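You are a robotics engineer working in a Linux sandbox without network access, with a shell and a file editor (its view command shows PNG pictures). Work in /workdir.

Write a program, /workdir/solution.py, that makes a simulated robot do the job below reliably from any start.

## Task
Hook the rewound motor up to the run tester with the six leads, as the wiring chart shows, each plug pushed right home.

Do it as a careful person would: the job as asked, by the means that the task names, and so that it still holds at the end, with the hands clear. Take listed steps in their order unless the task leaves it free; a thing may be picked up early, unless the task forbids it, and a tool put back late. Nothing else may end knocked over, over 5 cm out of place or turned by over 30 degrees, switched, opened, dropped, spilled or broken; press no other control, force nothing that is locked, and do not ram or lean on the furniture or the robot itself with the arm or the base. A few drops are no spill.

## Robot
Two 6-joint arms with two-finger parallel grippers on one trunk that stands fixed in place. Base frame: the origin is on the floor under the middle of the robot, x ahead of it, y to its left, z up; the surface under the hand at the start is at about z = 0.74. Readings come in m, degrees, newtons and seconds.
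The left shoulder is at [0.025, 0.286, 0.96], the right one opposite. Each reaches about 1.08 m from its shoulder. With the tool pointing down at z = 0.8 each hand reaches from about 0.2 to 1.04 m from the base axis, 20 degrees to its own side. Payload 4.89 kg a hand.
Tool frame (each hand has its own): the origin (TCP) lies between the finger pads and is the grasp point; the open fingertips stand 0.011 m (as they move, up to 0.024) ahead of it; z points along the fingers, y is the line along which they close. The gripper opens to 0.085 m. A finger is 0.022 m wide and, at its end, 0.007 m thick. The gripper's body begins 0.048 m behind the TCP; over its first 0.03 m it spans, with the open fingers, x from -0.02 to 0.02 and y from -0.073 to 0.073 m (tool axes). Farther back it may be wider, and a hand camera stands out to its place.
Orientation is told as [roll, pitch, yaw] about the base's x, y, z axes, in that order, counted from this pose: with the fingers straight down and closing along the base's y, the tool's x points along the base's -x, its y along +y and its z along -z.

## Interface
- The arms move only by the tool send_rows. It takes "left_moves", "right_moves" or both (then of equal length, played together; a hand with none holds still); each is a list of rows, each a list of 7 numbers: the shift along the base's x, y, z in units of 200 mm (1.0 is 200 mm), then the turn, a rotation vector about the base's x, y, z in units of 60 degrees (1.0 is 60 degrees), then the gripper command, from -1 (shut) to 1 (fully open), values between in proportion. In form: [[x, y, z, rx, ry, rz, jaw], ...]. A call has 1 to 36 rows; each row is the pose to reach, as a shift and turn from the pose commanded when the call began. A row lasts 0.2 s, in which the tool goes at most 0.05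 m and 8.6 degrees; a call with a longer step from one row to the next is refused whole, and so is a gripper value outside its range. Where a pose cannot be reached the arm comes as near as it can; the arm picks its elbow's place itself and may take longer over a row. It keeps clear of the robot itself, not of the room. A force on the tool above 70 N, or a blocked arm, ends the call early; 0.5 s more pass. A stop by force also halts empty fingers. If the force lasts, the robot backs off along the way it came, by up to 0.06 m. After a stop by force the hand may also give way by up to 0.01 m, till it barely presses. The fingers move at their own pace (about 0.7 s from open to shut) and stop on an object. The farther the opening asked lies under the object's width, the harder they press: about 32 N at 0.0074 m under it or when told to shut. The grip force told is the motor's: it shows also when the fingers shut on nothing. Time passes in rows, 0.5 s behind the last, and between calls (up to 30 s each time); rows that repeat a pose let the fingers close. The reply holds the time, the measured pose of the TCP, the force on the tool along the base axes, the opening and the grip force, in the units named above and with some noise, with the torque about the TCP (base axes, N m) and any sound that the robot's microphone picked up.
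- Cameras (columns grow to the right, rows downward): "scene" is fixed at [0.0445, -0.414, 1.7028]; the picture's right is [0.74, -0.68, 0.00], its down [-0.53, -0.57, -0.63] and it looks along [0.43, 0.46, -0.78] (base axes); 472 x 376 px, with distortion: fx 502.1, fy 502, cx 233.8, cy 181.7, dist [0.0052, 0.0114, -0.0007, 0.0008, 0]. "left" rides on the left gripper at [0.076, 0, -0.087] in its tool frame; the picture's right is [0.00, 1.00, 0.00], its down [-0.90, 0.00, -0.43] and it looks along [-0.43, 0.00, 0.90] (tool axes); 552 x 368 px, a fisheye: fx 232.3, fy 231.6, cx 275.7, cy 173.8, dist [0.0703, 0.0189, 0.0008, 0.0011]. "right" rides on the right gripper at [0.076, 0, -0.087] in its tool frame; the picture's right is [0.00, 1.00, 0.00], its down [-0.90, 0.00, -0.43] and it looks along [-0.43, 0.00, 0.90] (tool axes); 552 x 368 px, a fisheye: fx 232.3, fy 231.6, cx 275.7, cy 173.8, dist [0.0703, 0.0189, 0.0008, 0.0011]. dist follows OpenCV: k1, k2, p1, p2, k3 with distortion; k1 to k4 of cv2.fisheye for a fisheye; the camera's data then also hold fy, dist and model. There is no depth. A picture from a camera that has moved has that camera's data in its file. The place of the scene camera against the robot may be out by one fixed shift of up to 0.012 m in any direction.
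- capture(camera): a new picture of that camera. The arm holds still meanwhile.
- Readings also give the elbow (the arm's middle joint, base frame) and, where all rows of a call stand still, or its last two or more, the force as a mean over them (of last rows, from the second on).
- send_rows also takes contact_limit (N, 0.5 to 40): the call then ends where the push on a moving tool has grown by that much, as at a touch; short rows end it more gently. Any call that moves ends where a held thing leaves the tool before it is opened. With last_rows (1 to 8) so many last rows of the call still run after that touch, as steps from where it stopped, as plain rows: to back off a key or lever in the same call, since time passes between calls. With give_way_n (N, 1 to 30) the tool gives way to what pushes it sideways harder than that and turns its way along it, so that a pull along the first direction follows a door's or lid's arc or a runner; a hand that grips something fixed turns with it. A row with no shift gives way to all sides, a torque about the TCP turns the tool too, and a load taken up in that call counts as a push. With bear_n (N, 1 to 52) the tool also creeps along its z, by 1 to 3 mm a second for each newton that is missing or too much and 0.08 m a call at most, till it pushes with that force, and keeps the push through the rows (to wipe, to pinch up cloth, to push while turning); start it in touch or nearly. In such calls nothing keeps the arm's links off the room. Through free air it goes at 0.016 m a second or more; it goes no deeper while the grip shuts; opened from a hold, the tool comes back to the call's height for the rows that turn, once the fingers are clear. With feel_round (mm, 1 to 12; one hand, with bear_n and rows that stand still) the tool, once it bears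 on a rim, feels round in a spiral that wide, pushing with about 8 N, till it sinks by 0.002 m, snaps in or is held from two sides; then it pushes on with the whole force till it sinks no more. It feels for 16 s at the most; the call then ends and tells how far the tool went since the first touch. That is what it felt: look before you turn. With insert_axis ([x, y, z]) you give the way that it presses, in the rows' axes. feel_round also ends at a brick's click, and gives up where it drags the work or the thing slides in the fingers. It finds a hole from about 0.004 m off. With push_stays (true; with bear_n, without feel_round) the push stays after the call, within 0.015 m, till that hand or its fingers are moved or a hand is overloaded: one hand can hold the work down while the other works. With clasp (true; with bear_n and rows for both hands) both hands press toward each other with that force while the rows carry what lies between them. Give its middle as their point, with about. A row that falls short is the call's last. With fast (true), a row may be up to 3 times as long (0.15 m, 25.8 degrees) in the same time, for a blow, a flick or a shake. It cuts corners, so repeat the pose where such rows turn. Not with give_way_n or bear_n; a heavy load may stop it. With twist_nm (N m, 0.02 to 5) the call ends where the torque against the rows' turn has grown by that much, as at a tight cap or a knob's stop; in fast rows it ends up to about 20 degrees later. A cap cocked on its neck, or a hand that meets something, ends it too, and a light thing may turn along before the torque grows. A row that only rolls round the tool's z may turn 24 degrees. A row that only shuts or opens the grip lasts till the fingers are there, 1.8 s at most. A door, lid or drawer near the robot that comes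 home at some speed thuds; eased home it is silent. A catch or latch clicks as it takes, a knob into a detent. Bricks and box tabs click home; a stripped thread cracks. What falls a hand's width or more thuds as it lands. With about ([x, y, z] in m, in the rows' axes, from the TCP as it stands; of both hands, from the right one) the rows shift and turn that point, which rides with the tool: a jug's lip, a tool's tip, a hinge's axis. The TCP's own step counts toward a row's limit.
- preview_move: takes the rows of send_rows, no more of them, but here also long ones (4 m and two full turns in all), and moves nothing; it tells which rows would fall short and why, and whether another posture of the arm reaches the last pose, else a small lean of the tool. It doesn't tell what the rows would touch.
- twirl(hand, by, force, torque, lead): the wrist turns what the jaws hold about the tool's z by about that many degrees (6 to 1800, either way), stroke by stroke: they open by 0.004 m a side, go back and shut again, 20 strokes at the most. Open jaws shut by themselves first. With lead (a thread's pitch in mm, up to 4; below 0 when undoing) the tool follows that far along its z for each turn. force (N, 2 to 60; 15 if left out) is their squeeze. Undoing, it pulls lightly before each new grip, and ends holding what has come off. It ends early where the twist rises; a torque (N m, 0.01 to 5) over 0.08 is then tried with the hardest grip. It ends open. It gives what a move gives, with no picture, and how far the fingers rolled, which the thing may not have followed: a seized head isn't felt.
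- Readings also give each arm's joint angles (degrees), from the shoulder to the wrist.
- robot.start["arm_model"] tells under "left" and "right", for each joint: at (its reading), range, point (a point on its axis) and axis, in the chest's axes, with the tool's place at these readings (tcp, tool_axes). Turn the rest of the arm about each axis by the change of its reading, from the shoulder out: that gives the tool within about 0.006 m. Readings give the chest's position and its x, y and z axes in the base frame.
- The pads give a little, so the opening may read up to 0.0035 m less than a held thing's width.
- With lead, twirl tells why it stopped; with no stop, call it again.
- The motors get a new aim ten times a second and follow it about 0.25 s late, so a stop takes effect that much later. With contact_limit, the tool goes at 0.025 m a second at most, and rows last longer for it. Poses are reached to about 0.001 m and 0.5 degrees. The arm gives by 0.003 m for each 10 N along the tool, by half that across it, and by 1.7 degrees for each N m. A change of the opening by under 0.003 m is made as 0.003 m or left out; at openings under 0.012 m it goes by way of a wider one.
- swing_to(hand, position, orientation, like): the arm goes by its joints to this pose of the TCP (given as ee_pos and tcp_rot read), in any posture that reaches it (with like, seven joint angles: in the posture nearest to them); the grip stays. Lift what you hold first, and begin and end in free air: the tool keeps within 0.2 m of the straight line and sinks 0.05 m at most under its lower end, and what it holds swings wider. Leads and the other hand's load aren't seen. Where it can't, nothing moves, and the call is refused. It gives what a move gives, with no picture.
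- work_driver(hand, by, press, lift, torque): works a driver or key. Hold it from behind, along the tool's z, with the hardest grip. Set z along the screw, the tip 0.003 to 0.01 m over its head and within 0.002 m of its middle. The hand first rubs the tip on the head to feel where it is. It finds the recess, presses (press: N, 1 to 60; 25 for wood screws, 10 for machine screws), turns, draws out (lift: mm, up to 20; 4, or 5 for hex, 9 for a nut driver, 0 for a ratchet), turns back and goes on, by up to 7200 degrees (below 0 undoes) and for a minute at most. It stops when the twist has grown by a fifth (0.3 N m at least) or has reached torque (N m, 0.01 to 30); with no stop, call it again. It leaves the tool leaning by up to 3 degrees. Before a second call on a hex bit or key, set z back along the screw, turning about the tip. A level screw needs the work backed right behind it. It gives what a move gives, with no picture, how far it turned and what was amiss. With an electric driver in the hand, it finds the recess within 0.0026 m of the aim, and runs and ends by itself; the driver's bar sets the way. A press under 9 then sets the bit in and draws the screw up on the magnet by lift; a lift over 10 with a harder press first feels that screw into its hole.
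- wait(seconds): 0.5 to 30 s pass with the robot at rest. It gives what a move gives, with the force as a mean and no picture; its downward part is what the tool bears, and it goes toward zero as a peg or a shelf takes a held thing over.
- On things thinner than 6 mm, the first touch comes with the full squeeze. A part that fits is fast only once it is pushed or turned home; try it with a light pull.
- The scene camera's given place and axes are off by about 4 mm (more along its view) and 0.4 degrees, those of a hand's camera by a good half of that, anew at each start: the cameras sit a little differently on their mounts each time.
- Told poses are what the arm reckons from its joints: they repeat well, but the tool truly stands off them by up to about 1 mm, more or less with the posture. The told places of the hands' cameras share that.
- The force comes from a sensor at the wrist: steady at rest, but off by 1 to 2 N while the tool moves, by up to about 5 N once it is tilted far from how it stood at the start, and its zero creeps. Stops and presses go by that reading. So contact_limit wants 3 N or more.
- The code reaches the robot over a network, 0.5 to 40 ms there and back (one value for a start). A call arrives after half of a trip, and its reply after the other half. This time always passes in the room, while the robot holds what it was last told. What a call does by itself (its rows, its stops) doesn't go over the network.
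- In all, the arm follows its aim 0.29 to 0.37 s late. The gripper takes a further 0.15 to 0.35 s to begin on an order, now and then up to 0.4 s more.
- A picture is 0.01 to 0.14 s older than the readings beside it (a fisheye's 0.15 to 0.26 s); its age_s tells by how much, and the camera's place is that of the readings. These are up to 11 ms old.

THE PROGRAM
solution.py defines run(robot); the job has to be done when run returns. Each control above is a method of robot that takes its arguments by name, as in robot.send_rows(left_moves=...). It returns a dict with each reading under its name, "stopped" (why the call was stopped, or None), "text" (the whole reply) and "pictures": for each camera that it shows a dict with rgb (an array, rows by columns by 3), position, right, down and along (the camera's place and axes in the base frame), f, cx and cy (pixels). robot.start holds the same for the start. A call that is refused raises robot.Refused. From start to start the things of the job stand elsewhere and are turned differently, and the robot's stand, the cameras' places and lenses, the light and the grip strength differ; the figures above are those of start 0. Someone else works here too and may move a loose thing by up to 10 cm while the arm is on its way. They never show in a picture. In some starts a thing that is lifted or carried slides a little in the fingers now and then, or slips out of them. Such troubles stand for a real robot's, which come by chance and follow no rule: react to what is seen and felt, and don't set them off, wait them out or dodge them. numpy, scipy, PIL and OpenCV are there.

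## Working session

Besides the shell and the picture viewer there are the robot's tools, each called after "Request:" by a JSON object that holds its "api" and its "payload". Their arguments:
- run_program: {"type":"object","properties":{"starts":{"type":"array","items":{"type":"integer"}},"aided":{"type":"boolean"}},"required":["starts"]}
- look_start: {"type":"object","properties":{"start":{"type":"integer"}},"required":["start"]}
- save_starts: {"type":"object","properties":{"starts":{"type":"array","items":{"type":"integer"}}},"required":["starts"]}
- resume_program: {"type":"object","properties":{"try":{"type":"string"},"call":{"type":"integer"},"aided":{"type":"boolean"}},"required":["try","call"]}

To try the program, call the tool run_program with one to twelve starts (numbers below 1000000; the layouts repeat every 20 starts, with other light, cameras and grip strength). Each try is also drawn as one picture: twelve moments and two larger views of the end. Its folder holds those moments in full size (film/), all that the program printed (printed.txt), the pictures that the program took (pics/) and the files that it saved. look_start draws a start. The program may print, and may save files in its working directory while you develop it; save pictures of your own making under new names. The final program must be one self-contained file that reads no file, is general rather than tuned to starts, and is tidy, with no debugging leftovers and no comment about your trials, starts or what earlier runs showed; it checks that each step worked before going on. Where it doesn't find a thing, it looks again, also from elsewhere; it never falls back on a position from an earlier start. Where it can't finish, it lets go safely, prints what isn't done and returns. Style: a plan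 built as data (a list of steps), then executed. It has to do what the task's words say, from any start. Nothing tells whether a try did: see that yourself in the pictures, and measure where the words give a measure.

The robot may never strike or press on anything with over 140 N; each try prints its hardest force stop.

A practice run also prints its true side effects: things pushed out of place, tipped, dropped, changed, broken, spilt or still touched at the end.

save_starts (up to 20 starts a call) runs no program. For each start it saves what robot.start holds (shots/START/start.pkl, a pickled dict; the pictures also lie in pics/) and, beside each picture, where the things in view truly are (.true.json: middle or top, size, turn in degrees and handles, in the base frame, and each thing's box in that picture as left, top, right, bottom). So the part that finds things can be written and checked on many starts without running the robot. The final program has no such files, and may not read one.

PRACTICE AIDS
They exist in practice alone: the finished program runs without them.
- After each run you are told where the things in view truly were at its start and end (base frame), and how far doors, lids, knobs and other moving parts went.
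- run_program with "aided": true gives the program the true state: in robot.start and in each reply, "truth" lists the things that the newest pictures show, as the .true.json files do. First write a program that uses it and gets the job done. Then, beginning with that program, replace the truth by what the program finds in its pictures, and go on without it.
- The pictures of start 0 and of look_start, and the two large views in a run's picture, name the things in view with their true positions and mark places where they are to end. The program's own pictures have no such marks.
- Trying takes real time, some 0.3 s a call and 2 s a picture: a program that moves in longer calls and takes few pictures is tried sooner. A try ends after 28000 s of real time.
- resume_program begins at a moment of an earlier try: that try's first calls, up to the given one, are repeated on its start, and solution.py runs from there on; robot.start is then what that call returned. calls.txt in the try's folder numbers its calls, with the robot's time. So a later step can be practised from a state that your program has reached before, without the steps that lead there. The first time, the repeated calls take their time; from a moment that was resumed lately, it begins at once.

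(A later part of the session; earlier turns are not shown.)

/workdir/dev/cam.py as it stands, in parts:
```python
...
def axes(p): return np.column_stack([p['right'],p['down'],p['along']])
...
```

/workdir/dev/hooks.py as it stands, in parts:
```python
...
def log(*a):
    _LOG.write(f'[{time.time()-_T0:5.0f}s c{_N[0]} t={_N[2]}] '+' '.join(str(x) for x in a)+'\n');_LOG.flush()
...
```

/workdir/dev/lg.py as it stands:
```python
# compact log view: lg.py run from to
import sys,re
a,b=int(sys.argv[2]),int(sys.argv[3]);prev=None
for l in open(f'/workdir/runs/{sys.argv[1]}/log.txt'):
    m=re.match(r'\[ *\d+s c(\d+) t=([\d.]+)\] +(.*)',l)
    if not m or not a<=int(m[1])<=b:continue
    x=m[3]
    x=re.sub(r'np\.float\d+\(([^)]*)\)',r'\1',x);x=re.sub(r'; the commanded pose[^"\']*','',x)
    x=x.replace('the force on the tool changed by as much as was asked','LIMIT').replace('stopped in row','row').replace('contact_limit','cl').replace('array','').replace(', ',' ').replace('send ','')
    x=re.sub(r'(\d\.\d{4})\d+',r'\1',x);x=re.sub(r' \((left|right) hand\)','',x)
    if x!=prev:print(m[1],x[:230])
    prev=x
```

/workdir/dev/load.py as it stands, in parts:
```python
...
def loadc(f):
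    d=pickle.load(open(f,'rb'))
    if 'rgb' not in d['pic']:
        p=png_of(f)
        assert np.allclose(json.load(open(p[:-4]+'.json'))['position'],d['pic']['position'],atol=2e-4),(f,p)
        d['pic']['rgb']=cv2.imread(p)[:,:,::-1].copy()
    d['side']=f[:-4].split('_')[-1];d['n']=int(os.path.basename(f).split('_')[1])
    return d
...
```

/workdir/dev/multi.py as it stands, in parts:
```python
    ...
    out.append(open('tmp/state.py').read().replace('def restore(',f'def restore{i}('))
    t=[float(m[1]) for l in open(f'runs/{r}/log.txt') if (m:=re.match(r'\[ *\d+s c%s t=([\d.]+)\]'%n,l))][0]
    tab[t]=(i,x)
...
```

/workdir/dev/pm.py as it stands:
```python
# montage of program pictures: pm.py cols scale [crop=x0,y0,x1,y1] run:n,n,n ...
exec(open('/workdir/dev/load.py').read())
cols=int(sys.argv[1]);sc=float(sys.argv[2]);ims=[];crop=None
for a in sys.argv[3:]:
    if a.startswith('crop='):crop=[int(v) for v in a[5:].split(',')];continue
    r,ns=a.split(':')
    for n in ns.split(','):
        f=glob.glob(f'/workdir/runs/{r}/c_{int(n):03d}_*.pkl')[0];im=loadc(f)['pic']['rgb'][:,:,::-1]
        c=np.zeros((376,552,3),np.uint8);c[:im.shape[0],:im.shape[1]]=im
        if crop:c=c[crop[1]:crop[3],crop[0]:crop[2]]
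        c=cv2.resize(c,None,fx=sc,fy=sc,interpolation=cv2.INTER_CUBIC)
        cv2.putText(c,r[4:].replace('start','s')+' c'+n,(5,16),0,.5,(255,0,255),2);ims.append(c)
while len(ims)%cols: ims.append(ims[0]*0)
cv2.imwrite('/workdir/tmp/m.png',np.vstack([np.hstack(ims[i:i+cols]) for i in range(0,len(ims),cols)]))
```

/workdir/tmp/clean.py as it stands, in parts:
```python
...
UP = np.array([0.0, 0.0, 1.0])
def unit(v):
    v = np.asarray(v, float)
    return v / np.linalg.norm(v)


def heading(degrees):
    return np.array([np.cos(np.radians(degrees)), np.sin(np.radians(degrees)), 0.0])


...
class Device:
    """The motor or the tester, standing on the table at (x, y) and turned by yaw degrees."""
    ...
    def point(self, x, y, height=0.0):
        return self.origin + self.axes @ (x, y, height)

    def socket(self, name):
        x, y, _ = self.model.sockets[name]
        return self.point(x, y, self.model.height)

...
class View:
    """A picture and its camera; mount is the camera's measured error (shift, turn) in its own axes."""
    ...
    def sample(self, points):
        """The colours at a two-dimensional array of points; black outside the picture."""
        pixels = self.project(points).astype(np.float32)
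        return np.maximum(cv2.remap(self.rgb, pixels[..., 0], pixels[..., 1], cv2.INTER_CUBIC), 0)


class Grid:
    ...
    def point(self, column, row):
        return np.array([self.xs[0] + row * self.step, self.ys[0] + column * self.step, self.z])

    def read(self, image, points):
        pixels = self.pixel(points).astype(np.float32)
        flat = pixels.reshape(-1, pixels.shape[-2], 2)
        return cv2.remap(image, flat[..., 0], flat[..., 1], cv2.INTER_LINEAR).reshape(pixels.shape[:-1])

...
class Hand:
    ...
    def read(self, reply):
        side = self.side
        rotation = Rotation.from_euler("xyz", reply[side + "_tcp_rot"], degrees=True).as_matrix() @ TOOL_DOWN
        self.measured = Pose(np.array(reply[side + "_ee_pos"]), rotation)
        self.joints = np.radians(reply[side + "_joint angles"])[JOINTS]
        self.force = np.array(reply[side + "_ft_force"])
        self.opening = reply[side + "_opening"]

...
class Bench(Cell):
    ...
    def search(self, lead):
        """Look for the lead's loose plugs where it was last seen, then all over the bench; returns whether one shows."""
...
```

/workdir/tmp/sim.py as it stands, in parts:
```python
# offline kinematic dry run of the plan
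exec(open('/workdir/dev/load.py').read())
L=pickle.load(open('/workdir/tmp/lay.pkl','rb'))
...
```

```bash
cd /workdir
for s in 89 77; do echo == $s; grep -n "=====\|SETBACK\|SEAT\|snap" runs/040_start$s/log.txt | sed 's/\[ *[0-9]*s //' | awk '/plug_motor first white/&&!f{f=1} f' | cut -c1-150 | grep -v "plug_.* \(red\|yellow\|blue\|green\)" | head -40; done; grep -n "passed its limit" runs/040_start90/log.txt | cut -c1-250
```

```text
== 89
1093:c784 t=1088.3] ===== plug_motor first white
1156:c832 t=1152.9]   send R1 p=[0.5697, 0.1804, 0.9507] r=[0.4, -35.6, 7.1] F=[-0.4, -1.2, 19.6] o=0.0061  ['heard: snap']
1162:c835 t=1157.8]    SEAT 10.7 11.4
1166:c837 t=1161.9]    SEAT 11.4 13.9
1170:c839 t=1165.9]    SEAT 13.9 14.9
1174:c841 t=1170.0]    SEAT 14.9 15.9
1178:c844 t=1174.0] ===== plug_tester second white
1249:c900 t=1249.8] SETBACK ('second white',) the tester is not where it was 
1259:c909 t=1259.7] ===== plug_tester second white
1337:c967 t=1342.5]   send R1 p=[0.4647, -0.1691, 0.8029] r=[12.1, 33.6, -171.4] F=[-20.8, -1.2, -1.2] o=0.0072  ['heard: snap']
1343:c970 t=1347.3]    SEAT 23.7 26.1
1347:c972 t=1351.4]    SEAT 26.1 27.6
1351:c974 t=1355.4]    SEAT 27.6 28.8
1355:c976 t=1359.5]    SEAT 28.8 30.3
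1360:c980 t=1365.0] ===== plug_motor second white
1416:c1024 t=1427.0]   send R1 p=[0.561, 0.1369, 0.9264] r=[0.1, -37.1, 7.1] F=[-0.5, -0.1, 10.3] o=0.0115  ['heard: snap']
1425:c1030 t=1435.8]    SEAT 13.1 15.0
1429:c1032 t=1439.8]    SEAT 15.0 16.0
1433:c1034 t=1443.9]    SEAT 16.0 17.1
1437:c1036 t=1447.9]    SEAT 17.1 18.1
1449:c1039 t=1452.6] ===== plug_tester first white
1450:c1039 t=1452.6] ===== plug_motor first white
1451:c1039 t=1452.6] ===== plug_tester second white
1452:c1039 t=1452.6] ===== plug_motor second white
1453:c1039 t=1452.6] ===== withdraw
== 77
1156:c847 t=1226.3] ===== plug_motor first white
1263:c918 t=1315.3]   send R13 p=[0.6242, 0.1387, 0.9472] r=[0.3, -35.8, -7.3] F=[-4.9, -2.7, 32.0] o=0.007  ['heard: snap']
1269:c921 t=1320.4]    SEAT 15.2 15.9
1273:c923 t=1324.6]    SEAT 15.9 15.9
1277:c926 t=1329.3] ===== plug_tester second white
1376:c1001 t=1435.8]   send R1 p=[0.4813, -0.1975, 0.8008] r=[0.0, 44.4, 165.9] F=[-16.9, 7.5, -1.3] o=0.0062  ['heard: snap']
1382:c1004 t=1440.7]    SEAT 16.8 19.2
1386:c1006 t=1444.8]    SEAT 19.2 21.0
1390:c1008 t=1448.9]    SEAT 21.0 22.0
1394:c1010 t=1453.0]    SEAT 22.0 22.9
1399:c1014 t=1458.5] ===== plug_motor second white
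1460:c1061 t=1523.7]   send R1 p=[0.6183, 0.0964, 0.9487] r=[0.2, -35.2, -7.1] F=[-2.8, 2.1, 11.6] o=0.0062  ['heard: snap']
1466:c1064 t=1528.6]    SEAT 14.5 15.7
1470:c1066 t=1532.7]    SEAT 15.7 17.1
1474:c1068 t=1536.8]    SEAT 17.1 17.6
1486:c1071 t=1541.1] ===== plug_tester first white
1487:c1071 t=1541.1] ===== plug_motor first white
1488:c1071 t=1541.1] ===== plug_tester second white
1489:c1071 t=1541.1] ===== plug_motor second white
1490:c1071 t=1541.1] ===== withdraw
549:[ 1095s c403 t=597.2]   send R1 p=[0.6153, 0.1328, 0.7761] r=[-0.7, 28.0, 103.9] F=[-1.7, 2.8, 4.3] o=0.002  ['stopped in row 1 (right hand): the force on the tool passed its limit at 70 N (the readings are from after the stop); the commanded pos
```

```bash
cd /workdir && python dev/lg.py 040_start89 814 844 | cut -c1-140; echo; python dev/lg.py 040_start77 896 926 | cut -c1-140
```

```text
814 R3 p=[0.557 0.1789 0.9755] r=[0.0 -35.2 7.2] F=[0.8 0.3 -0.4] o=0.0119  
815 R5 p=[0.5568 0.1786 0.9459] r=[0.0 -35.1 7.7] F=[0.4 1.3 0.2] o=0.0119  
816 cap right
817 R2 p=[0.5545 0.18 0.9328] r=[-0.5 -35.1 7.6] F=[1.3 2.1 0.0] o=0.0115 {'bear_n': 10 'feel_round': 5} ['the right tool went since the fir
817 tip [-2.3  1.6 -7.6] -0.2
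818 R1 p=[0.5544 0.18 0.9327] r=[-0.5 -35.2 7.6] F=[-0.2 0.8 5.0] o=0.0115  
818 tip [-2.3  1.6 -7.7] 4.8
819 R1 p=[0.5543 0.1799 0.9321] r=[-0.4 -35.6 7.5] F=[-0.2 -0.2 10.9] o=0.0115  
819 tip [-2.1  1.6 -8.2] 10.7
820 R1 p=[0.5547 0.1795 0.9309] r=[-0.3 -35.8 7.3] F=[0.2 -1.3 14.3] o=0.0115  
820 tip [-1.6  1.2 -9.3] 14.1
821 R1 p=[0.5552 0.1796 0.9311] r=[-0.5 -35.1 7.6] F=[0.4 0.4 -0.5] o=0.0115  
822 R13 p=[0.5557 0.1788 0.9292] r=[-0.6 -35.4 7.5] F=[-0.6 -1.9 12.1] o=0.0115  
823 R1 p=[0.5561 0.1787 0.9294] r=[-0.5 -34.9 7.5] F=[1.7 1.3 0.6] o=0.0115  
823 WOBBLE 14 11.9
824 R2 p=[0.5563 0.1788 0.9308] r=[-0.5 -34.6 7.6] F=[-0.5 1.2 -4.8] o=0.0115  
824 pull 5.0
825 R1 p=[0.5562 0.1788 0.9309] r=[-0.5 -34.6 7.5] F=[-0.4 1.5 -2.1] o=0.0115  
826 R1 p=[0.5562 0.1788 0.9312] r=[-0.8 -35.1 7.7] F=[1.2 1.4 0.1] o=0.0184  
827 R4 p=[0.5699 0.1803 0.9532] r=[0.0 -34.8 7.3] F=[0.3 1.7 -0.7] o=0.0184  
828 R1 p=[0.5698 0.1803 0.9532] r=[0.0 -34.8 7.2] F=[0.2 1.6 -0.7] o=0.0061  
828 tip [-1.1  0.3 -9.9] -0.9
829 R1 p=[0.5697 0.1803 0.9532] r=[0.1 -35.0 7.2] F=[-0.2 1.1 6.6] o=0.0061  
829 tip [-1.   0.4 -9.9] 6.4
830 R1 p=[0.5696 0.1804 0.9522] r=[0.2 -35.2 7.1] F=[0.6 0.8 10.2] o=0.0061  
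830 tip [ -0.8   0.7 -10.8] 10.0
831 R1 p=[0.5695 0.1804 0.9511] r=[0.3 -35.4 7.1] F=[0.4 0.3 14.8] o=0.0061  
831 tip [ -0.7   0.8 -11.9] 14.6
832 R1 p=[0.5697 0.1804 0.9507] r=[0.4 -35.6 7.1] F=[-0.4 -1.2 19.6] o=0.0061  ['heard: snap']
832 tip [ -0.2   0.8 -12.3] 19.4
833 R1 p=[0.5699 0.1804 0.9524] r=[0.3 -35.0 7.5] F=[1.0 1.9 2.2] o=0.0061  
834 R13 p=[0.5696 0.1807 0.9502] r=[0.5 -35.7 7.2] F=[-0.3 -2.0 19.7] o=0.0061  
835 R1 p=[0.57 0.1812 0.9517] r=[0.2 -35.1 7.4] F=[-0.7 -0.7 3.2] o=0.0061  
835 WOBBLE 23.4 19.5
835 SEAT 10.7 11.4
836 R13 p=[0.5697 0.1811 0.9485] r=[0.6 -35.7 7.1] F=[-0.8 -2.9 25.0] o=0.0065  
837 R1 p=[0.5702 0.1808 0.9492] r=[0.3 -34.9 7.3] F=[-0.9 -1.2 2.1] o=0.0065  
837 WOBBLE 29.3 24.8
837 SEAT 11.4 13.9
838 R13 p=[0.57 0.1811 0.9475] r=[0.2 -35.8 7.1] F=[0.3 -2.1 26.1] o=0.0068  
839 R1 p=[0.5705 0.1812 0.9482] r=[-0.2 -34.9 7.4] F=[-0.5 -1.9 2.2] o=0.0068  
839 WOBBLE 29.3 25.9
839 SEAT 13.9 14.9
840 R13 p=[0.5703 0.1805 0.9468] r=[0.4 -36.1 7.0] F=[-1.0 -3.1 27.4] o=0.0072  
841 R1 p=[0.5707 0.1805 0.9471] r=[0.1 -35.2 7.3] F=[-1.0 -1.1 2.3] o=0.0072  
841 WOBBLE 29.3 27.2
841 SEAT 14.9 15.9
842 R1 p=[0.5711 0.1817 0.9464] r=[0.4 -34.7 7.1] F=[0.3 1.6 -0.3] o=0.0209  
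843 R12 p=[0.5315 0.1812 1.0065] r=[0.4 -34.8 7.1] F=[0.6 1.6 -0.6] o=0.0209  
844 cap right
844 ===== plug_tester second white
844 far cost right 3.82
844 BRING OUT
844 spot [-0.2   0.04] 0.007
844 far cost left 0.35

896 R13 p=[0.6232 0.1394 0.9518] r=[0.2 -35.6 -7.4] F=[-4.0 -0.8 17.0] o=0.0059  
897 R1 p=[0.6236 0.1389 0.952] r=[0.0 -34.9 -7.2] F=[-2.7 1.5 -0.5] o=0.0059  
897 WOBBLE 18.2 17.2
897 tip [ -0.5  -0.2 -11.1] -0.3
898 R1 p=[0.6234 0.139 0.9521] r=[-0.1 -35.1 -7.3] F=[-3.4 -0.9 6.2] o=0.0059  
898 tip [ -0.5  -0.3 -11. ] 6.4
899 R1 p=[0.6233 0.1391 0.952] r=[-0.1 -35.3 -7.3] F=[-3.4 -1.9 11.6] o=0.0059  
899 tip [ -0.3  -0.2 -11. ] 11.8
900 R1 p=[0.6233 0.1392 0.952] r=[0.0 -35.4 -7.4] F=[-5.5 -2.6 18.5] o=0.0059  
900 tip [ -0.2   0.  -11. ] 18.7
901 R1 p=[0.6232 0.1391 0.952] r=[0.4 -35.7 -7.5] F=[-5.4 -1.5 23.1] o=0.0059  
901 tip [  0.1   0.3 -11. ] 23.3
902 R1 p=[0.6232 0.1392 0.9519] r=[0.3 -35.9 -7.6] F=[-7.0 -4.9 30.1] o=0.0059  
902 tip [  0.3   0.3 -11.1] 30.3
903 R1 p=[0.6232 0.139 0.9513] r=[0.6 -36.1 -7.7] F=[-4.8 -3.0 33.9] o=0.0059  
903 tip [  0.6   0.4 -11.7] 34.1
904 R1 p=[0.6231 0.1388 0.9512] r=[0.8 -36.2 -7.6] F=[-4.7 -3.4 37.4] o=0.0059  
904 tip [  0.6   0.4 -11.8] 37.6
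905 R1 p=[0.624 0.1388 0.9518] r=[0.0 -34.9 -7.0] F=[-4.3 -1.7 -0.3] o=0.0059  
906 R13 p=[0.6235 0.1388 0.9507] r=[0.5 -35.6 -7.4] F=[-3.7 -0.3 22.4] o=0.0059  
907 R1 p=[0.6241 0.1388 0.9512] r=[0.0 -34.9 -7.0] F=[-4.2 0.3 -0.3] o=0.0059  
907 WOBBLE 25.2 22.6
907 tip [  0.   -0.3 -11.9] -0.1
908 R1 p=[0.6238 0.1387 0.9513] r=[0.2 -35.1 -7.2] F=[-2.9 1.0 5.3] o=0.0059  
908 tip [ -0.   -0.2 -11.8] 5.5
909 R1 p=[0.6238 0.1388 0.9513] r=[0.1 -35.2 -7.1] F=[-3.6 -1.6 10.9] o=0.0059  
909 tip [  0.1  -0.2 -11.7] 11.1
910 R1 p=[0.6237 0.1387 0.9512] r=[0.3 -35.4 -7.3] F=[-5.1 0.1 17.2] o=0.0059  
910 tip [  0.2  -0.1 -11.8] 17.4
911 R1 p=[0.6238 0.139 0.9512] r=[0.3 -35.5 -7.3] F=[-6.3 -3.0 22.8] o=0.0059  
911 tip [  0.4   0.2 -11.8] 23.0
912 R1 p=[0.6236 0.1389 0.9512] r=[0.6 -35.8 -7.5] F=[-5.4 -1.5 29.6] o=0.0059  
912 tip [  0.6   0.4 -11.8] 29.8
913 R1 p=[0.6236 0.1388 0.951] r=[0.7 -36.0 -7.6] F=[-5.3 -2.1 34.7] o=0.0059  
913 tip [  0.9   0.4 -12. ] 34.9
914 R1 p=[0.6237 0.1388 0.9505] r=[0.9 -36.3 -7.7] F=[-5.9 -3.2 41.8] o=0.0059  
914 tip [  1.4   0.6 -12.5] 42.0
915 R1 p=[0.6236 0.1387 0.95] r=[1.0 -36.5 -7.8] F=[-6.1 -4.1 46.3] o=0.0059  
915 tip [  1.5   0.6 -12.9] 46.5
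916 R1 p=[0.6239 0.1386 0.9483] r=[0.8 -36.5 -7.7] F=[-6.9 -7.2 46.5] o=0.0066  
916 tip [  1.8   0.3 -14.6] 46.7
917 R1 p=[0.6247 0.1388 0.9485] r=[-0.1 -34.8 -7.0] F=[-6.7 0.3 -1.4] o=0.0066  
918 R13 p=[0.6242 0.1387 0.9472] r=[0.3 -35.8 -7.3] F=[-4.9 -2.7 32.0] o=0.007  ['heard: snap']
919 R1 p=[0.6249 0.1385 0.9479] r=[0.2 -35.0 -7.1] F=[-4.3 2.0 0.0] o=0.0066  
919 WOBBLE 33.6 32.2
920 R13 p=[0.6244 0.1386 0.9465] r=[0.3 -36.4 -7.5] F=[-5.3 -4.2 42.4] o=0.007  
921 R1 p=[0.6251 0.1387 0.9472] r=[-0.2 -34.8 -7.0] F=[-6.1 0.5 0.0] o=0.007  
921 WOBBLE 43.2 42.6
921 SEAT 15.2 15.9
922 R13 p=[0.6243 0.1385 0.9463] r=[0.1 -36.4 -7.3] F=[-5.3 -3.7 42.8] o=0.007  
923 R1 p=[0.6251 0.138 0.9472] r=[0.1 -35.0 -7.0] F=[-4.9 1.3 0.0] o=0.007  
923 WOBBLE 43.2 43.0
923 SEAT 15.9 15.9
924 R1 p=[0.625 0.1377 0.9473] r=[0.3 -35.1 -7.2] F=[-0.8 1.9 -2.2] o=0.0207  
925 R12 p=[0.5864 0.1386 1.0058] r=[0.3 -35.1 -7.1] F=[-0.7 2.2 -1.9] o=0.0207  
926 cap right
926 ===== plug_tester second white
926 far cost right None
926 BRING OUT
926 spot [-0.2   0.04] 0.007
926 far cost left 0.13
```

```bash
cd /workdir && for s in 89 77; do ls runs/040_start$s | grep '^c_' | sed 's/c_//;s/.pkl//' | sort -n | tail -22 | tr '\n' ' '; echo; done; cat dev/load.py
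```

```text
897_scene 900_right 901_scene 912_right 915_right 919_right 923_right 930_right 932_right 942_scene 945_right 952_right 954_right 979_right 986_left 991_right 995_right 999_right 1006_right 1020_right 1039_right 1042_scene 
831_right 846_right 852_left 857_right 864_right 879_right 926_right 931_left 938_left 957_right 964_right 977_scene 980_right 987_right 989_right 1013_right 1019_left 1024_right 1031_right 1046_right 1071_right 1074_scene 
import glob,pickle,time,sys,os,json
for f in sorted(glob.glob('/workdir/src/*.py')):exec(compile(open(f).read(),f,'exec'))
np.set_printoptions(precision=4,suppress=True,linewidth=200)
def png_of(f):
    a,b=os.path.split(f)
    cs=sorted(glob.glob(a+'/c_*.pkl'),key=lambda s:int(os.path.basename(s).split('_')[1]))
    ps=sorted([p for p in glob.glob(a+'/pics/*.png') if not os.path.basename(p).startswith('000')],key=lambda s:int(os.path.basename(s).split('_')[0]))
    return ps[len(ps)-len(cs)+cs.index(f)]
def loadc(f):
    d=pickle.load(open(f,'rb'))
    if 'rgb' not in d['pic']:
        p=png_of(f)
        assert np.allclose(json.load(open(p[:-4]+'.json'))['position'],d['pic']['position'],atol=2e-4),(f,p)
        d['pic']['rgb']=cv2.imread(p)[:,:,::-1].copy()
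    d['side']=f[:-4].split('_')[-1];d['n']=int(os.path.basename(f).split('_')[1])
    return d
def loadrun(r):
    return [loadc(f) for f in sorted(glob.glob(r+'/c_*.pkl'),key=lambda s:int(os.path.basename(s).split('_')[1]))]
def truth(s):
    return json.load(open(f'/workdir/shots/{s%20}/pics/000_scene.true.json'))['things']
```

```bash
cd /workdir && python dev/pm.py 3 2.4 crop=186,40,376,240 040_start89:816,844,1039 040_start77:879,926,1071
```

```text
(no output)
```

View /workdir/tmp/m.png

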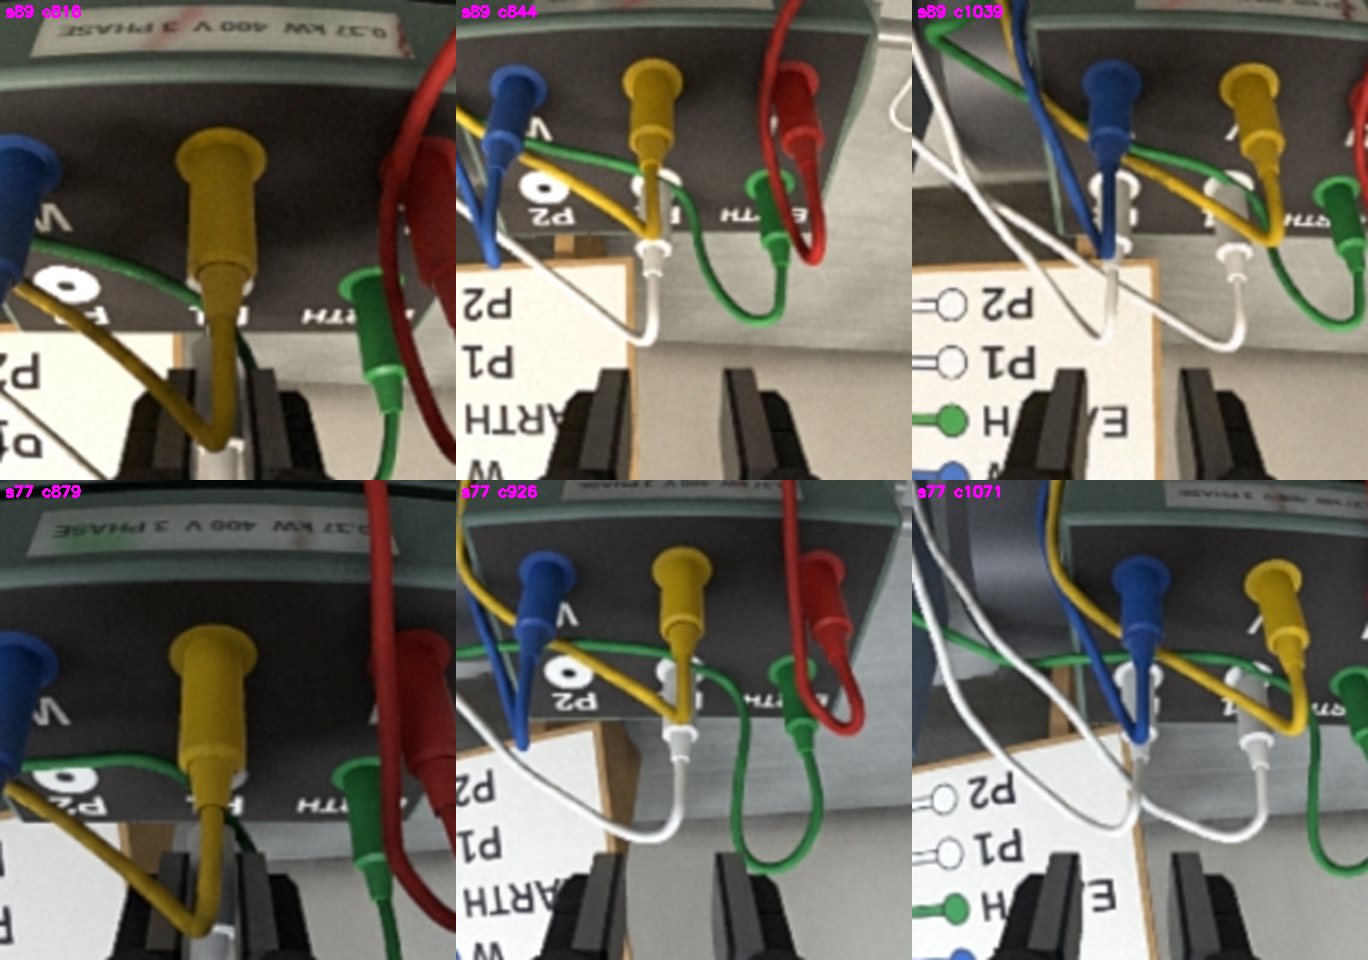

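```bash
cd /workdir
cat > tmp/top.py <<'E'
exec(open('/workdir/dev/load.py').read())
import re
lead=sys.argv[1];ims=[]
for r in sys.argv[2:]:
    L=open(f'runs/{r}/log.txt').read().split('\n')
    i=[k for k,l in enumerate(L) if '===== plug_motor '+lead in l and 'check' in ' '.join(L[k:k+12])][0]
    n=[re.search(r' c(\d+) ',l)[1] for l in L[i:i+14] if 'cap left' in l][0]
    d=loadc(f'runs/{r}/c_{int(n):03d}_left.pkl');st=d['state'];m=Device('motor',*st['devices']['motor'])
    v=View(d['pic'],st['mounts']['left']);t=np.arange(-.09,.09,.0006);u=np.arange(.085,-.125,-.0006)
    P=m.point(0,0,m.model.height+.03)-t[:,None,None]*m.axes[:,0]+u[None,:,None]*m.axes[:,1]
    im=np.clip(v.sample(P),0,255).astype(np.uint8)[:,:,::-1].copy()
    for s in('P1','P2'):
        x,y,_=m.model.sockets[s];cv2.circle(im,(int((.085-y)/.0006),int((.09-x)/.0006)),10,(255,0,255),1)
    te=Device('tester',*st['devices']['tester']);o=(te.socket('PE')-m.origin)@m.axes
    cv2.putText(im,'%s PE %.2f %.2f'%(r[9:],o[0],o[1]),(5,16),0,.5,(255,0,255),2);ims.append(im)
while len(ims)%4: ims.append(ims[0]*0)
cv2.imwrite('tmp/m.png',np.vstack([np.hstack(ims[i:i+4]) for i in range(0,len(ims),4)]))
E
python tmp/top.py "first white" $(for s in 80 64 89 93 74 77 58 79 61 90 75 82; do echo 040_start$s; done)
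```

```text
(no output)
```

View /workdir/tmp/m.png

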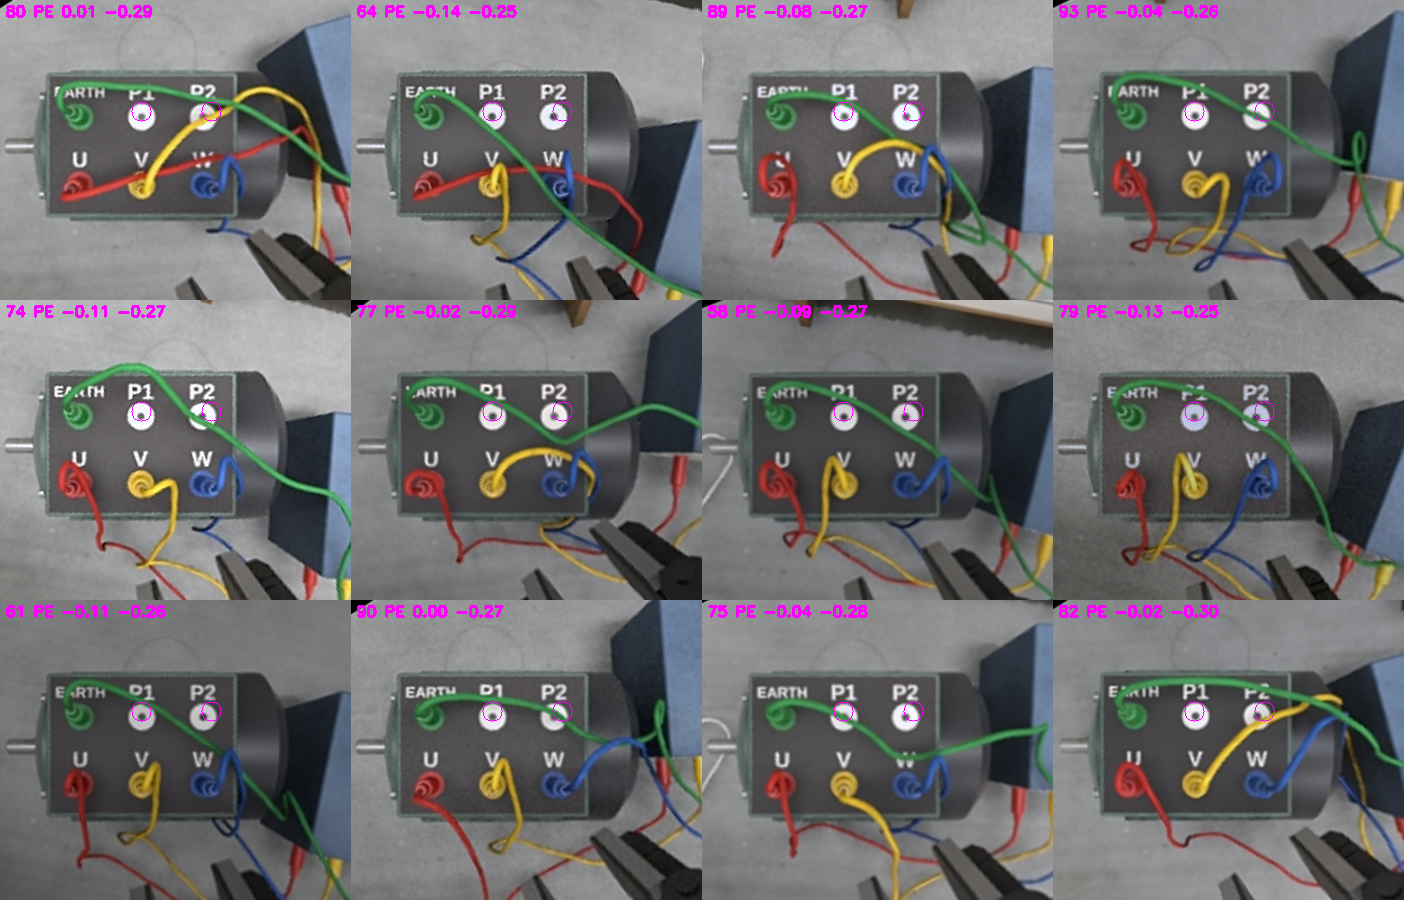

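View /workdir/runs/040_start89/film.png

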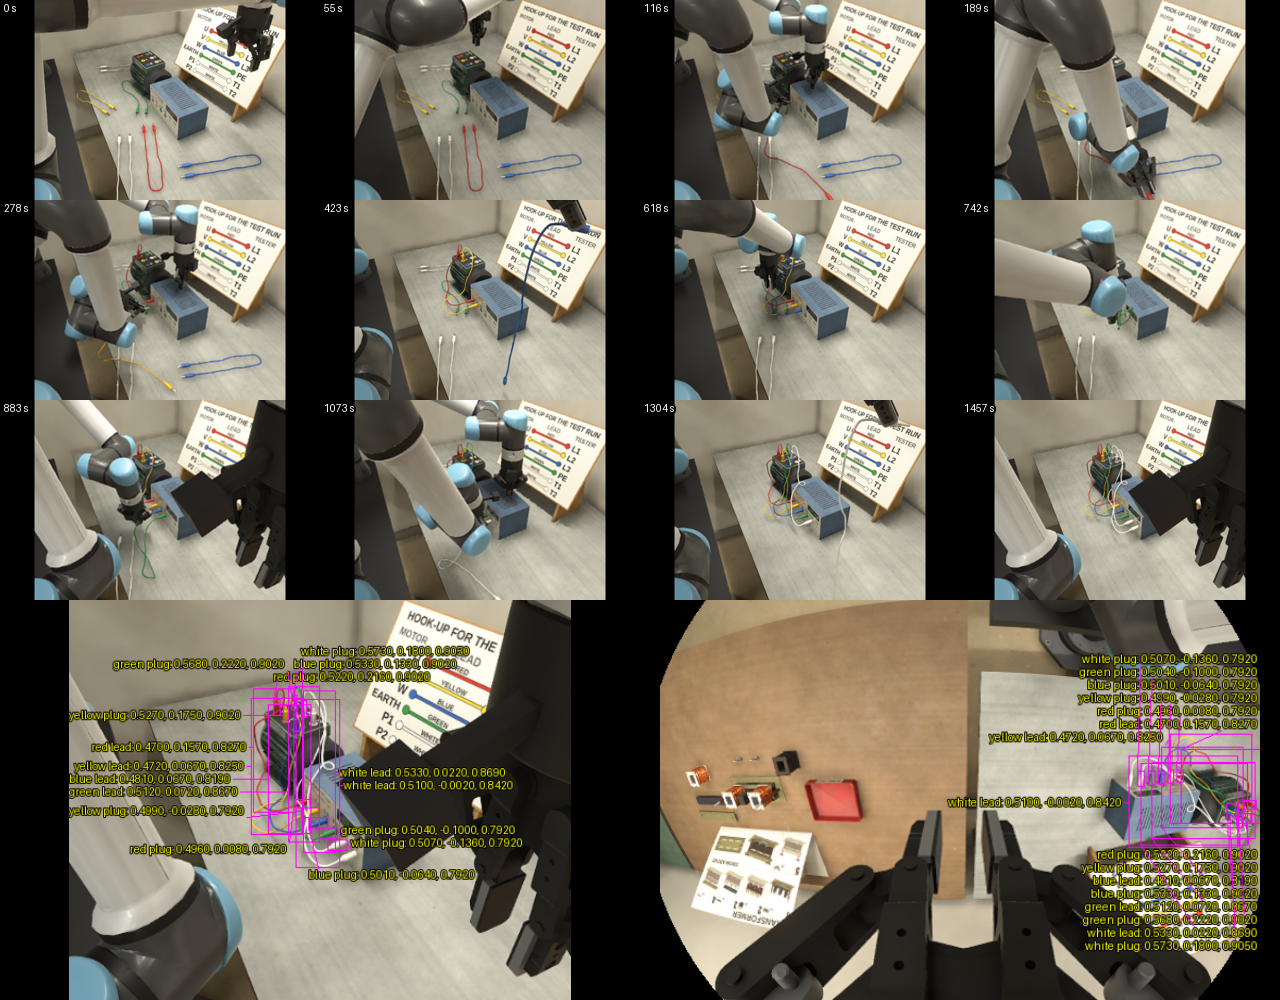

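```bash
cd /workdir && ls runs/040_start89/film | tr '\n' ' '; python -c "
import json
for c in ('scene','left','right'):
    t=json.load(open('shots/9/pics/000_%s.true.json'%c));print(c,len(t['things']),[x['name'] for x in t['things']])
"
```

```text
00_0s.png 01_55s.png 02_116s.png 03_189s.png 04_278s.png 05_423s.png 06_618s.png 07_742s.png 08_883s.png 09_1073s.png 10_1304s.png 11_1457s.png scene 16 ['red lead', 'red plug', 'red plug', 'yellow lead', 'yellow plug', 'yellow plug', 'blue lead', 'blue plug', 'blue plug', 'green lead', 'green plug', 'green plug', 'white lead', 'white plug', 'white plug', 'white lead']
left 16 ['red lead', 'red plug', 'red plug', 'yellow lead', 'yellow plug', 'yellow plug', 'blue lead', 'blue plug', 'blue plug', 'green lead', 'green plug', 'green plug', 'white lead', 'white plug', 'white plug', 'white lead']
right 16 ['red lead', 'red plug', 'red plug', 'yellow lead', 'yellow plug', 'yellow plug', 'blue lead', 'blue plug', 'blue plug', 'green lead', 'green plug', 'green plug', 'white lead', 'white plug', 'white plug', 'white lead']
```

```bash
cd /workdir && cat > tmp/fin.py <<'E'
import re,glob,sys
tab={}
for f in sorted(glob.glob('runs/%s*/log.txt'%sys.argv[1])):
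    s=f.split('start')[1].split('/')[0];step=None
    for l in open(f):
        if '=====' in l: step=l.split('=====')[1].strip()
        m=re.search(r'send R\d+ .* o=([\d.]+)',l)
        if m:o=float(m[1])
        m=re.search(r'WOBBLE ([\d.]+) ([\d.]+)',l)
        if m:F=float(m[2])
        m=re.search(r'SEAT ([\d.]+) ([\d.]+)',l)
        if m:tab.setdefault(s,{})[step]='%4.1f%+.1f/%2.0f/%.1f'%(float(m[2]),float(m[2])-float(m[1]),F,o*1000)
for dev in('motor','tester'):
    print(dev)
    for s,t in tab.items():print(s,'  '.join(t.get('plug_%s %s'%(dev,c),'-') for c in('red','yellow','blue','green','first white','second white')))
E
python tmp/fin.py 040
```

```text
motor
58 17.3+0.2/23/7.0  17.0+0.4/22/6.7  14.0+0.3/22/1.9  17.2+0.4/21/7.0  17.3+0.4/32/7.0  14.6+0.7/23/6.3
61 17.7+0.0/24/7.2  17.8+0.5/24/7.2  21.2+0.3/20/2.5  17.6+0.1/22/7.6  17.8+0.1/23/7.2  17.5+0.4/21/7.2
64 17.5+0.7/22/7.3  17.3+0.4/21/7.3  17.5-0.1/23/7.3  17.1+0.2/20/6.8  17.3+0.4/18/6.8  17.4+0.0/23/7.3
74 17.3+0.1/26/7.2  17.5+0.3/26/6.8  17.5+0.3/26/7.2  16.1+1.2/21/6.8  17.3+0.4/26/7.2  14.4+0.6/43/6.8
75 17.9+0.5/32/7.1  17.8+0.6/25/6.5  17.9+0.6/24/7.1  17.8+0.5/30/7.1  17.8+0.3/26/7.1  17.7+0.3/24/7.1
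77 17.6+0.1/25/7.0  17.4+0.6/27/6.6  17.4+0.2/26/7.0  24.5+1.1/31/5.1  15.9+0.0/43/7.0  17.6+0.5/25/7.0
79 17.9+0.6/24/6.8  17.4+0.3/25/7.2  17.7+0.3/25/7.6  17.6-0.1/26/7.6  17.5+0.0/26/7.2  17.5+0.2/23/7.2
80 17.3+0.0/26/7.2  17.3+0.1/26/7.2  17.2+0.0/27/6.8  17.4+0.2/24/7.2  17.6+0.2/24/7.2  13.9+0.3/22/6.8
82 16.0+0.6/23/7.0  14.6+0.6/24/6.7  16.6+0.6/27/6.7  14.1+0.6/22/6.4  16.1+0.5/24/7.0  16.1-0.2/25/6.7
89 17.3+0.6/24/6.8  17.9+0.4/26/7.2  17.8+0.2/25/7.2  17.9+0.2/24/7.6  15.9+1.0/27/7.2  18.1+1.0/23/7.2
90 16.2+0.6/21/6.7  16.6+0.6/21/5.2  16.7+0.4/23/7.2  16.1+0.4/27/6.7  15.8+0.4/22/6.7  16.3+0.6/22/7.2
93 16.9+0.8/24/6.8  17.5+0.3/26/7.1  17.2+0.4/26/6.8  16.1+0.6/23/6.8  15.0+0.6/22/6.5  15.1+0.1/26/7.1
tester
58 20.1+0.2/26/7.0  18.6+0.1/24/7.0  17.9+0.3/25/7.0  16.3-0.4/22/3.7  19.4+0.4/25/6.3  20.3+0.2/25/7.0
61 19.7+0.2/24/6.5  24.8+0.3/37/7.2  19.7+0.5/26/7.2  19.6+0.1/25/7.2  19.8+0.1/26/7.2  19.7+0.6/26/6.8
64 21.1+0.6/23/7.3  21.8+0.1/33/7.3  18.9+0.7/25/6.8  19.6+0.4/29/3.6  22.7+0.3/32/7.3  25.6+1.3/24/6.8
74 23.6+1.1/32/6.8  17.6+0.6/25/6.8  19.3+0.1/38/6.8  17.8+0.0/29/6.8  18.4+0.2/27/7.2  23.2+1.2/28/7.2
75 23.4+1.3/32/6.5  17.8+0.5/24/6.8  18.1+1.0/26/6.8  19.6+0.5/24/6.5  18.0+0.6/22/7.1  20.0+0.4/28/7.1
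77 21.9+1.4/21/5.9  18.8+0.6/25/6.6  20.8-0.1/36/7.0  18.0+0.6/26/6.6  19.4+0.2/26/7.0  22.9+0.9/27/7.0
79 18.7+0.5/22/7.2  18.7+0.1/25/7.2  18.7+0.2/25/6.8  18.5+0.5/22/6.8  19.1+0.1/27/6.8  21.2+0.4/25/6.8
80 19.7+0.0/25/6.5  22.9-0.1/40/6.8  24.1+2.6/28/6.5  22.9+1.6/34/3.6  20.8+0.7/26/7.2  35.6+2.7/38/6.8
82 19.6+0.5/27/7.0  17.9+0.4/26/6.7  17.4+0.1/28/6.7  18.0+0.2/28/6.7  18.8+0.1/31/7.0  19.6+0.0/27/7.0
89 18.2+0.3/22/7.2  17.7+0.6/24/6.5  16.7+0.5/26/7.2  17.0+0.4/24/7.2  23.0+0.8/32/4.0  30.3+1.5/26/6.8
90 25.5+1.7/30/6.7  18.2+0.5/27/7.2  18.0+0.4/24/7.2  18.2+0.4/25/7.2  18.8+0.6/28/7.2  19.1-0.1/26/7.2
93 15.5+0.7/23/6.0  20.1+0.3/27/6.8  19.0+0.3/25/6.8  19.1+0.3/23/6.8  18.2+0.8/26/6.8  22.5+0.0/28/6.8
```

```bash
cd /workdir && cat > tmp/p2.py <<'E'
exec(open('/workdir/dev/load.py').read())
import re
lead,sock=sys.argv[1:3];ims=[]
for r in sys.argv[3:]:
    L=open(f'runs/{r}/log.txt').read().split('\n');step=None;n=None
    for k,l in enumerate(L):
        if '=====' in l:step=l.split('=====')[1].strip()
        if step=='plug_motor '+lead and 'cap right' in l:n=re.search(r' c(\d+) ',l)[1]
    d=loadc(f'runs/{r}/c_{int(n):03d}_right.pkl');st=d['state'];m=Device('motor',*st['devices']['motor'])
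    v=View(d['pic'],st['mounts']['right']);S=m.socket(sock)
    w=unit(S+.014*UP-v.position);a=unit(np.cross(w,UP));b=np.cross(a,w);t=np.arange(-.028,.028,.00017)
    P=S+.014*UP+t[None,:,None]*a-t[:,None,None]*b
    im=np.clip(v.sample(P),0,255).astype(np.uint8)[:,:,::-1].copy()
    for h in(0,.028):
        for ph in range(0,360,20):
            q=S+h*UP+.006*heading(ph);ray=q-v.position;q=v.position+ray*((S+.014*UP-v.position)@w)/(ray@w)-S-.014*UP
            cv2.circle(im,(int((q@a+.028)/.00017),int((.028-q@b)/.00017)),1,(255,0,255),-1)
    cv2.putText(im,'%s c%s'%(r[9:],n),(5,16),0,.5,(255,0,255),2);ims.append(im)
while len(ims)%4: ims.append(ims[0]*0)
cv2.imwrite('tmp/m.png',np.vstack([np.hstack(ims[i:i+4]) for i in range(0,len(ims),4)]))
E
python tmp/p2.py "second white" P2 $(for s in 80 64 89 93 74 77 58 79 61 90 75 82; do echo 040_start$s; done)
```

```text
(no output)
```

View /workdir/tmp/m.png

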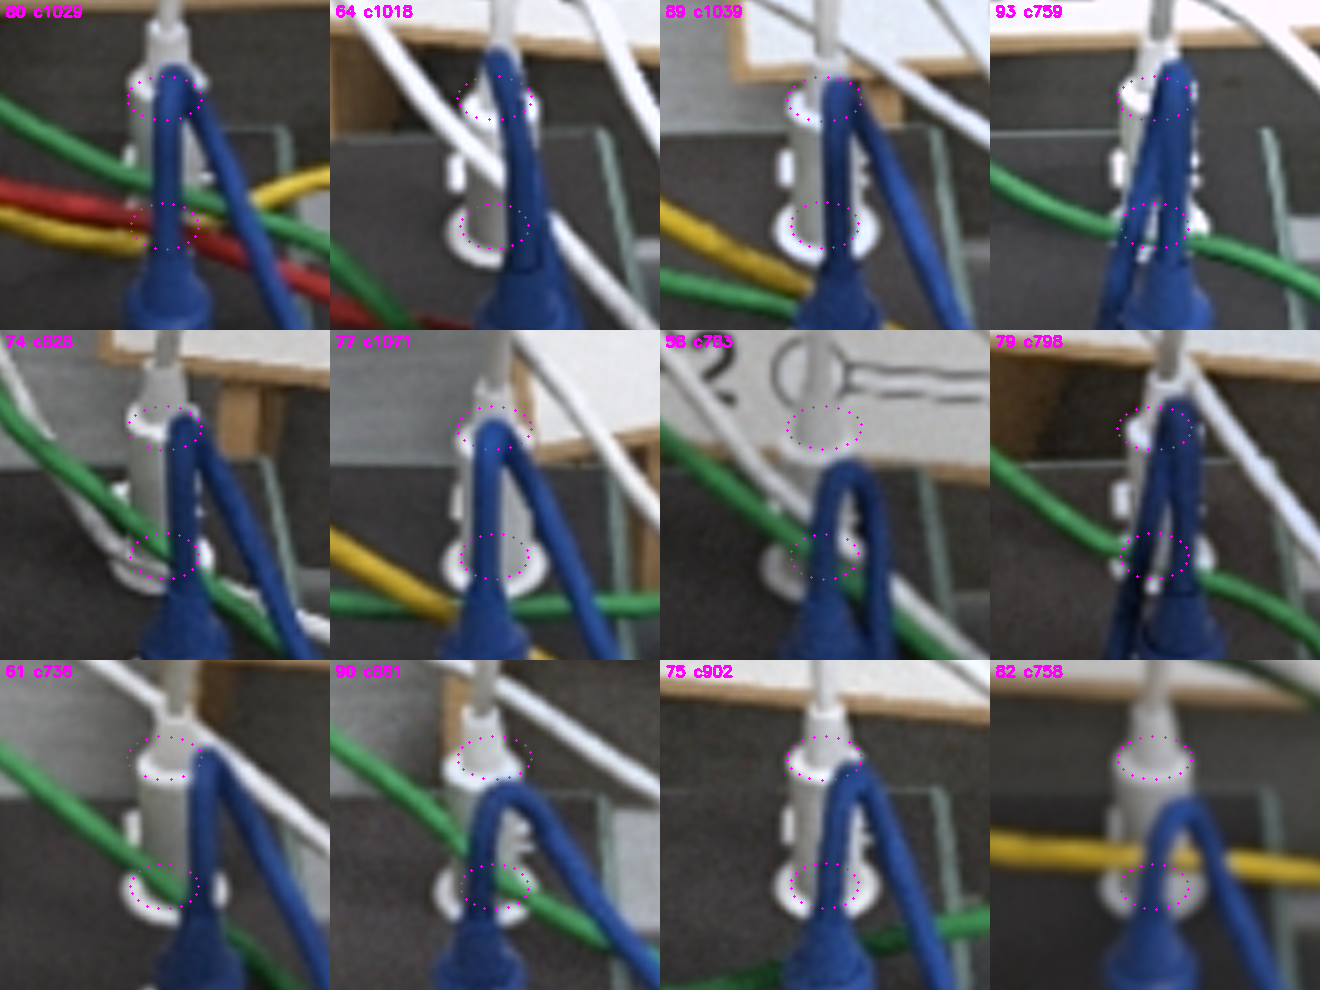

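```bash
cd /workdir
cat > tmp/tv.py <<'E'
exec(open('/workdir/dev/load.py').read())
import re
stepname,which=sys.argv[1],int(sys.argv[2]);out=[]
for r in sys.argv[3:]:
    L=open(f'runs/{r}/log.txt').read().split('\n');step=None;ns=[]
    for k,l in enumerate(L):
        if '=====' in l:step=l.split('=====')[1].strip()
        if step==stepname and 'cap right' in l:ns.append(re.search(r' c(\d+) ',l)[1])
    out.append('%s:%s'%(r,ns[which]))
print(' '.join(out))
E
python dev/pm.py 3 1.15 crop=76,20,476,290 $(python tmp/tv.py "plug_tester second white" -4 $(for s in 80 64 89 93 74 77 58 79 61 90 75 82; do echo 040_start$s; done))
```

```text
(no output)
```

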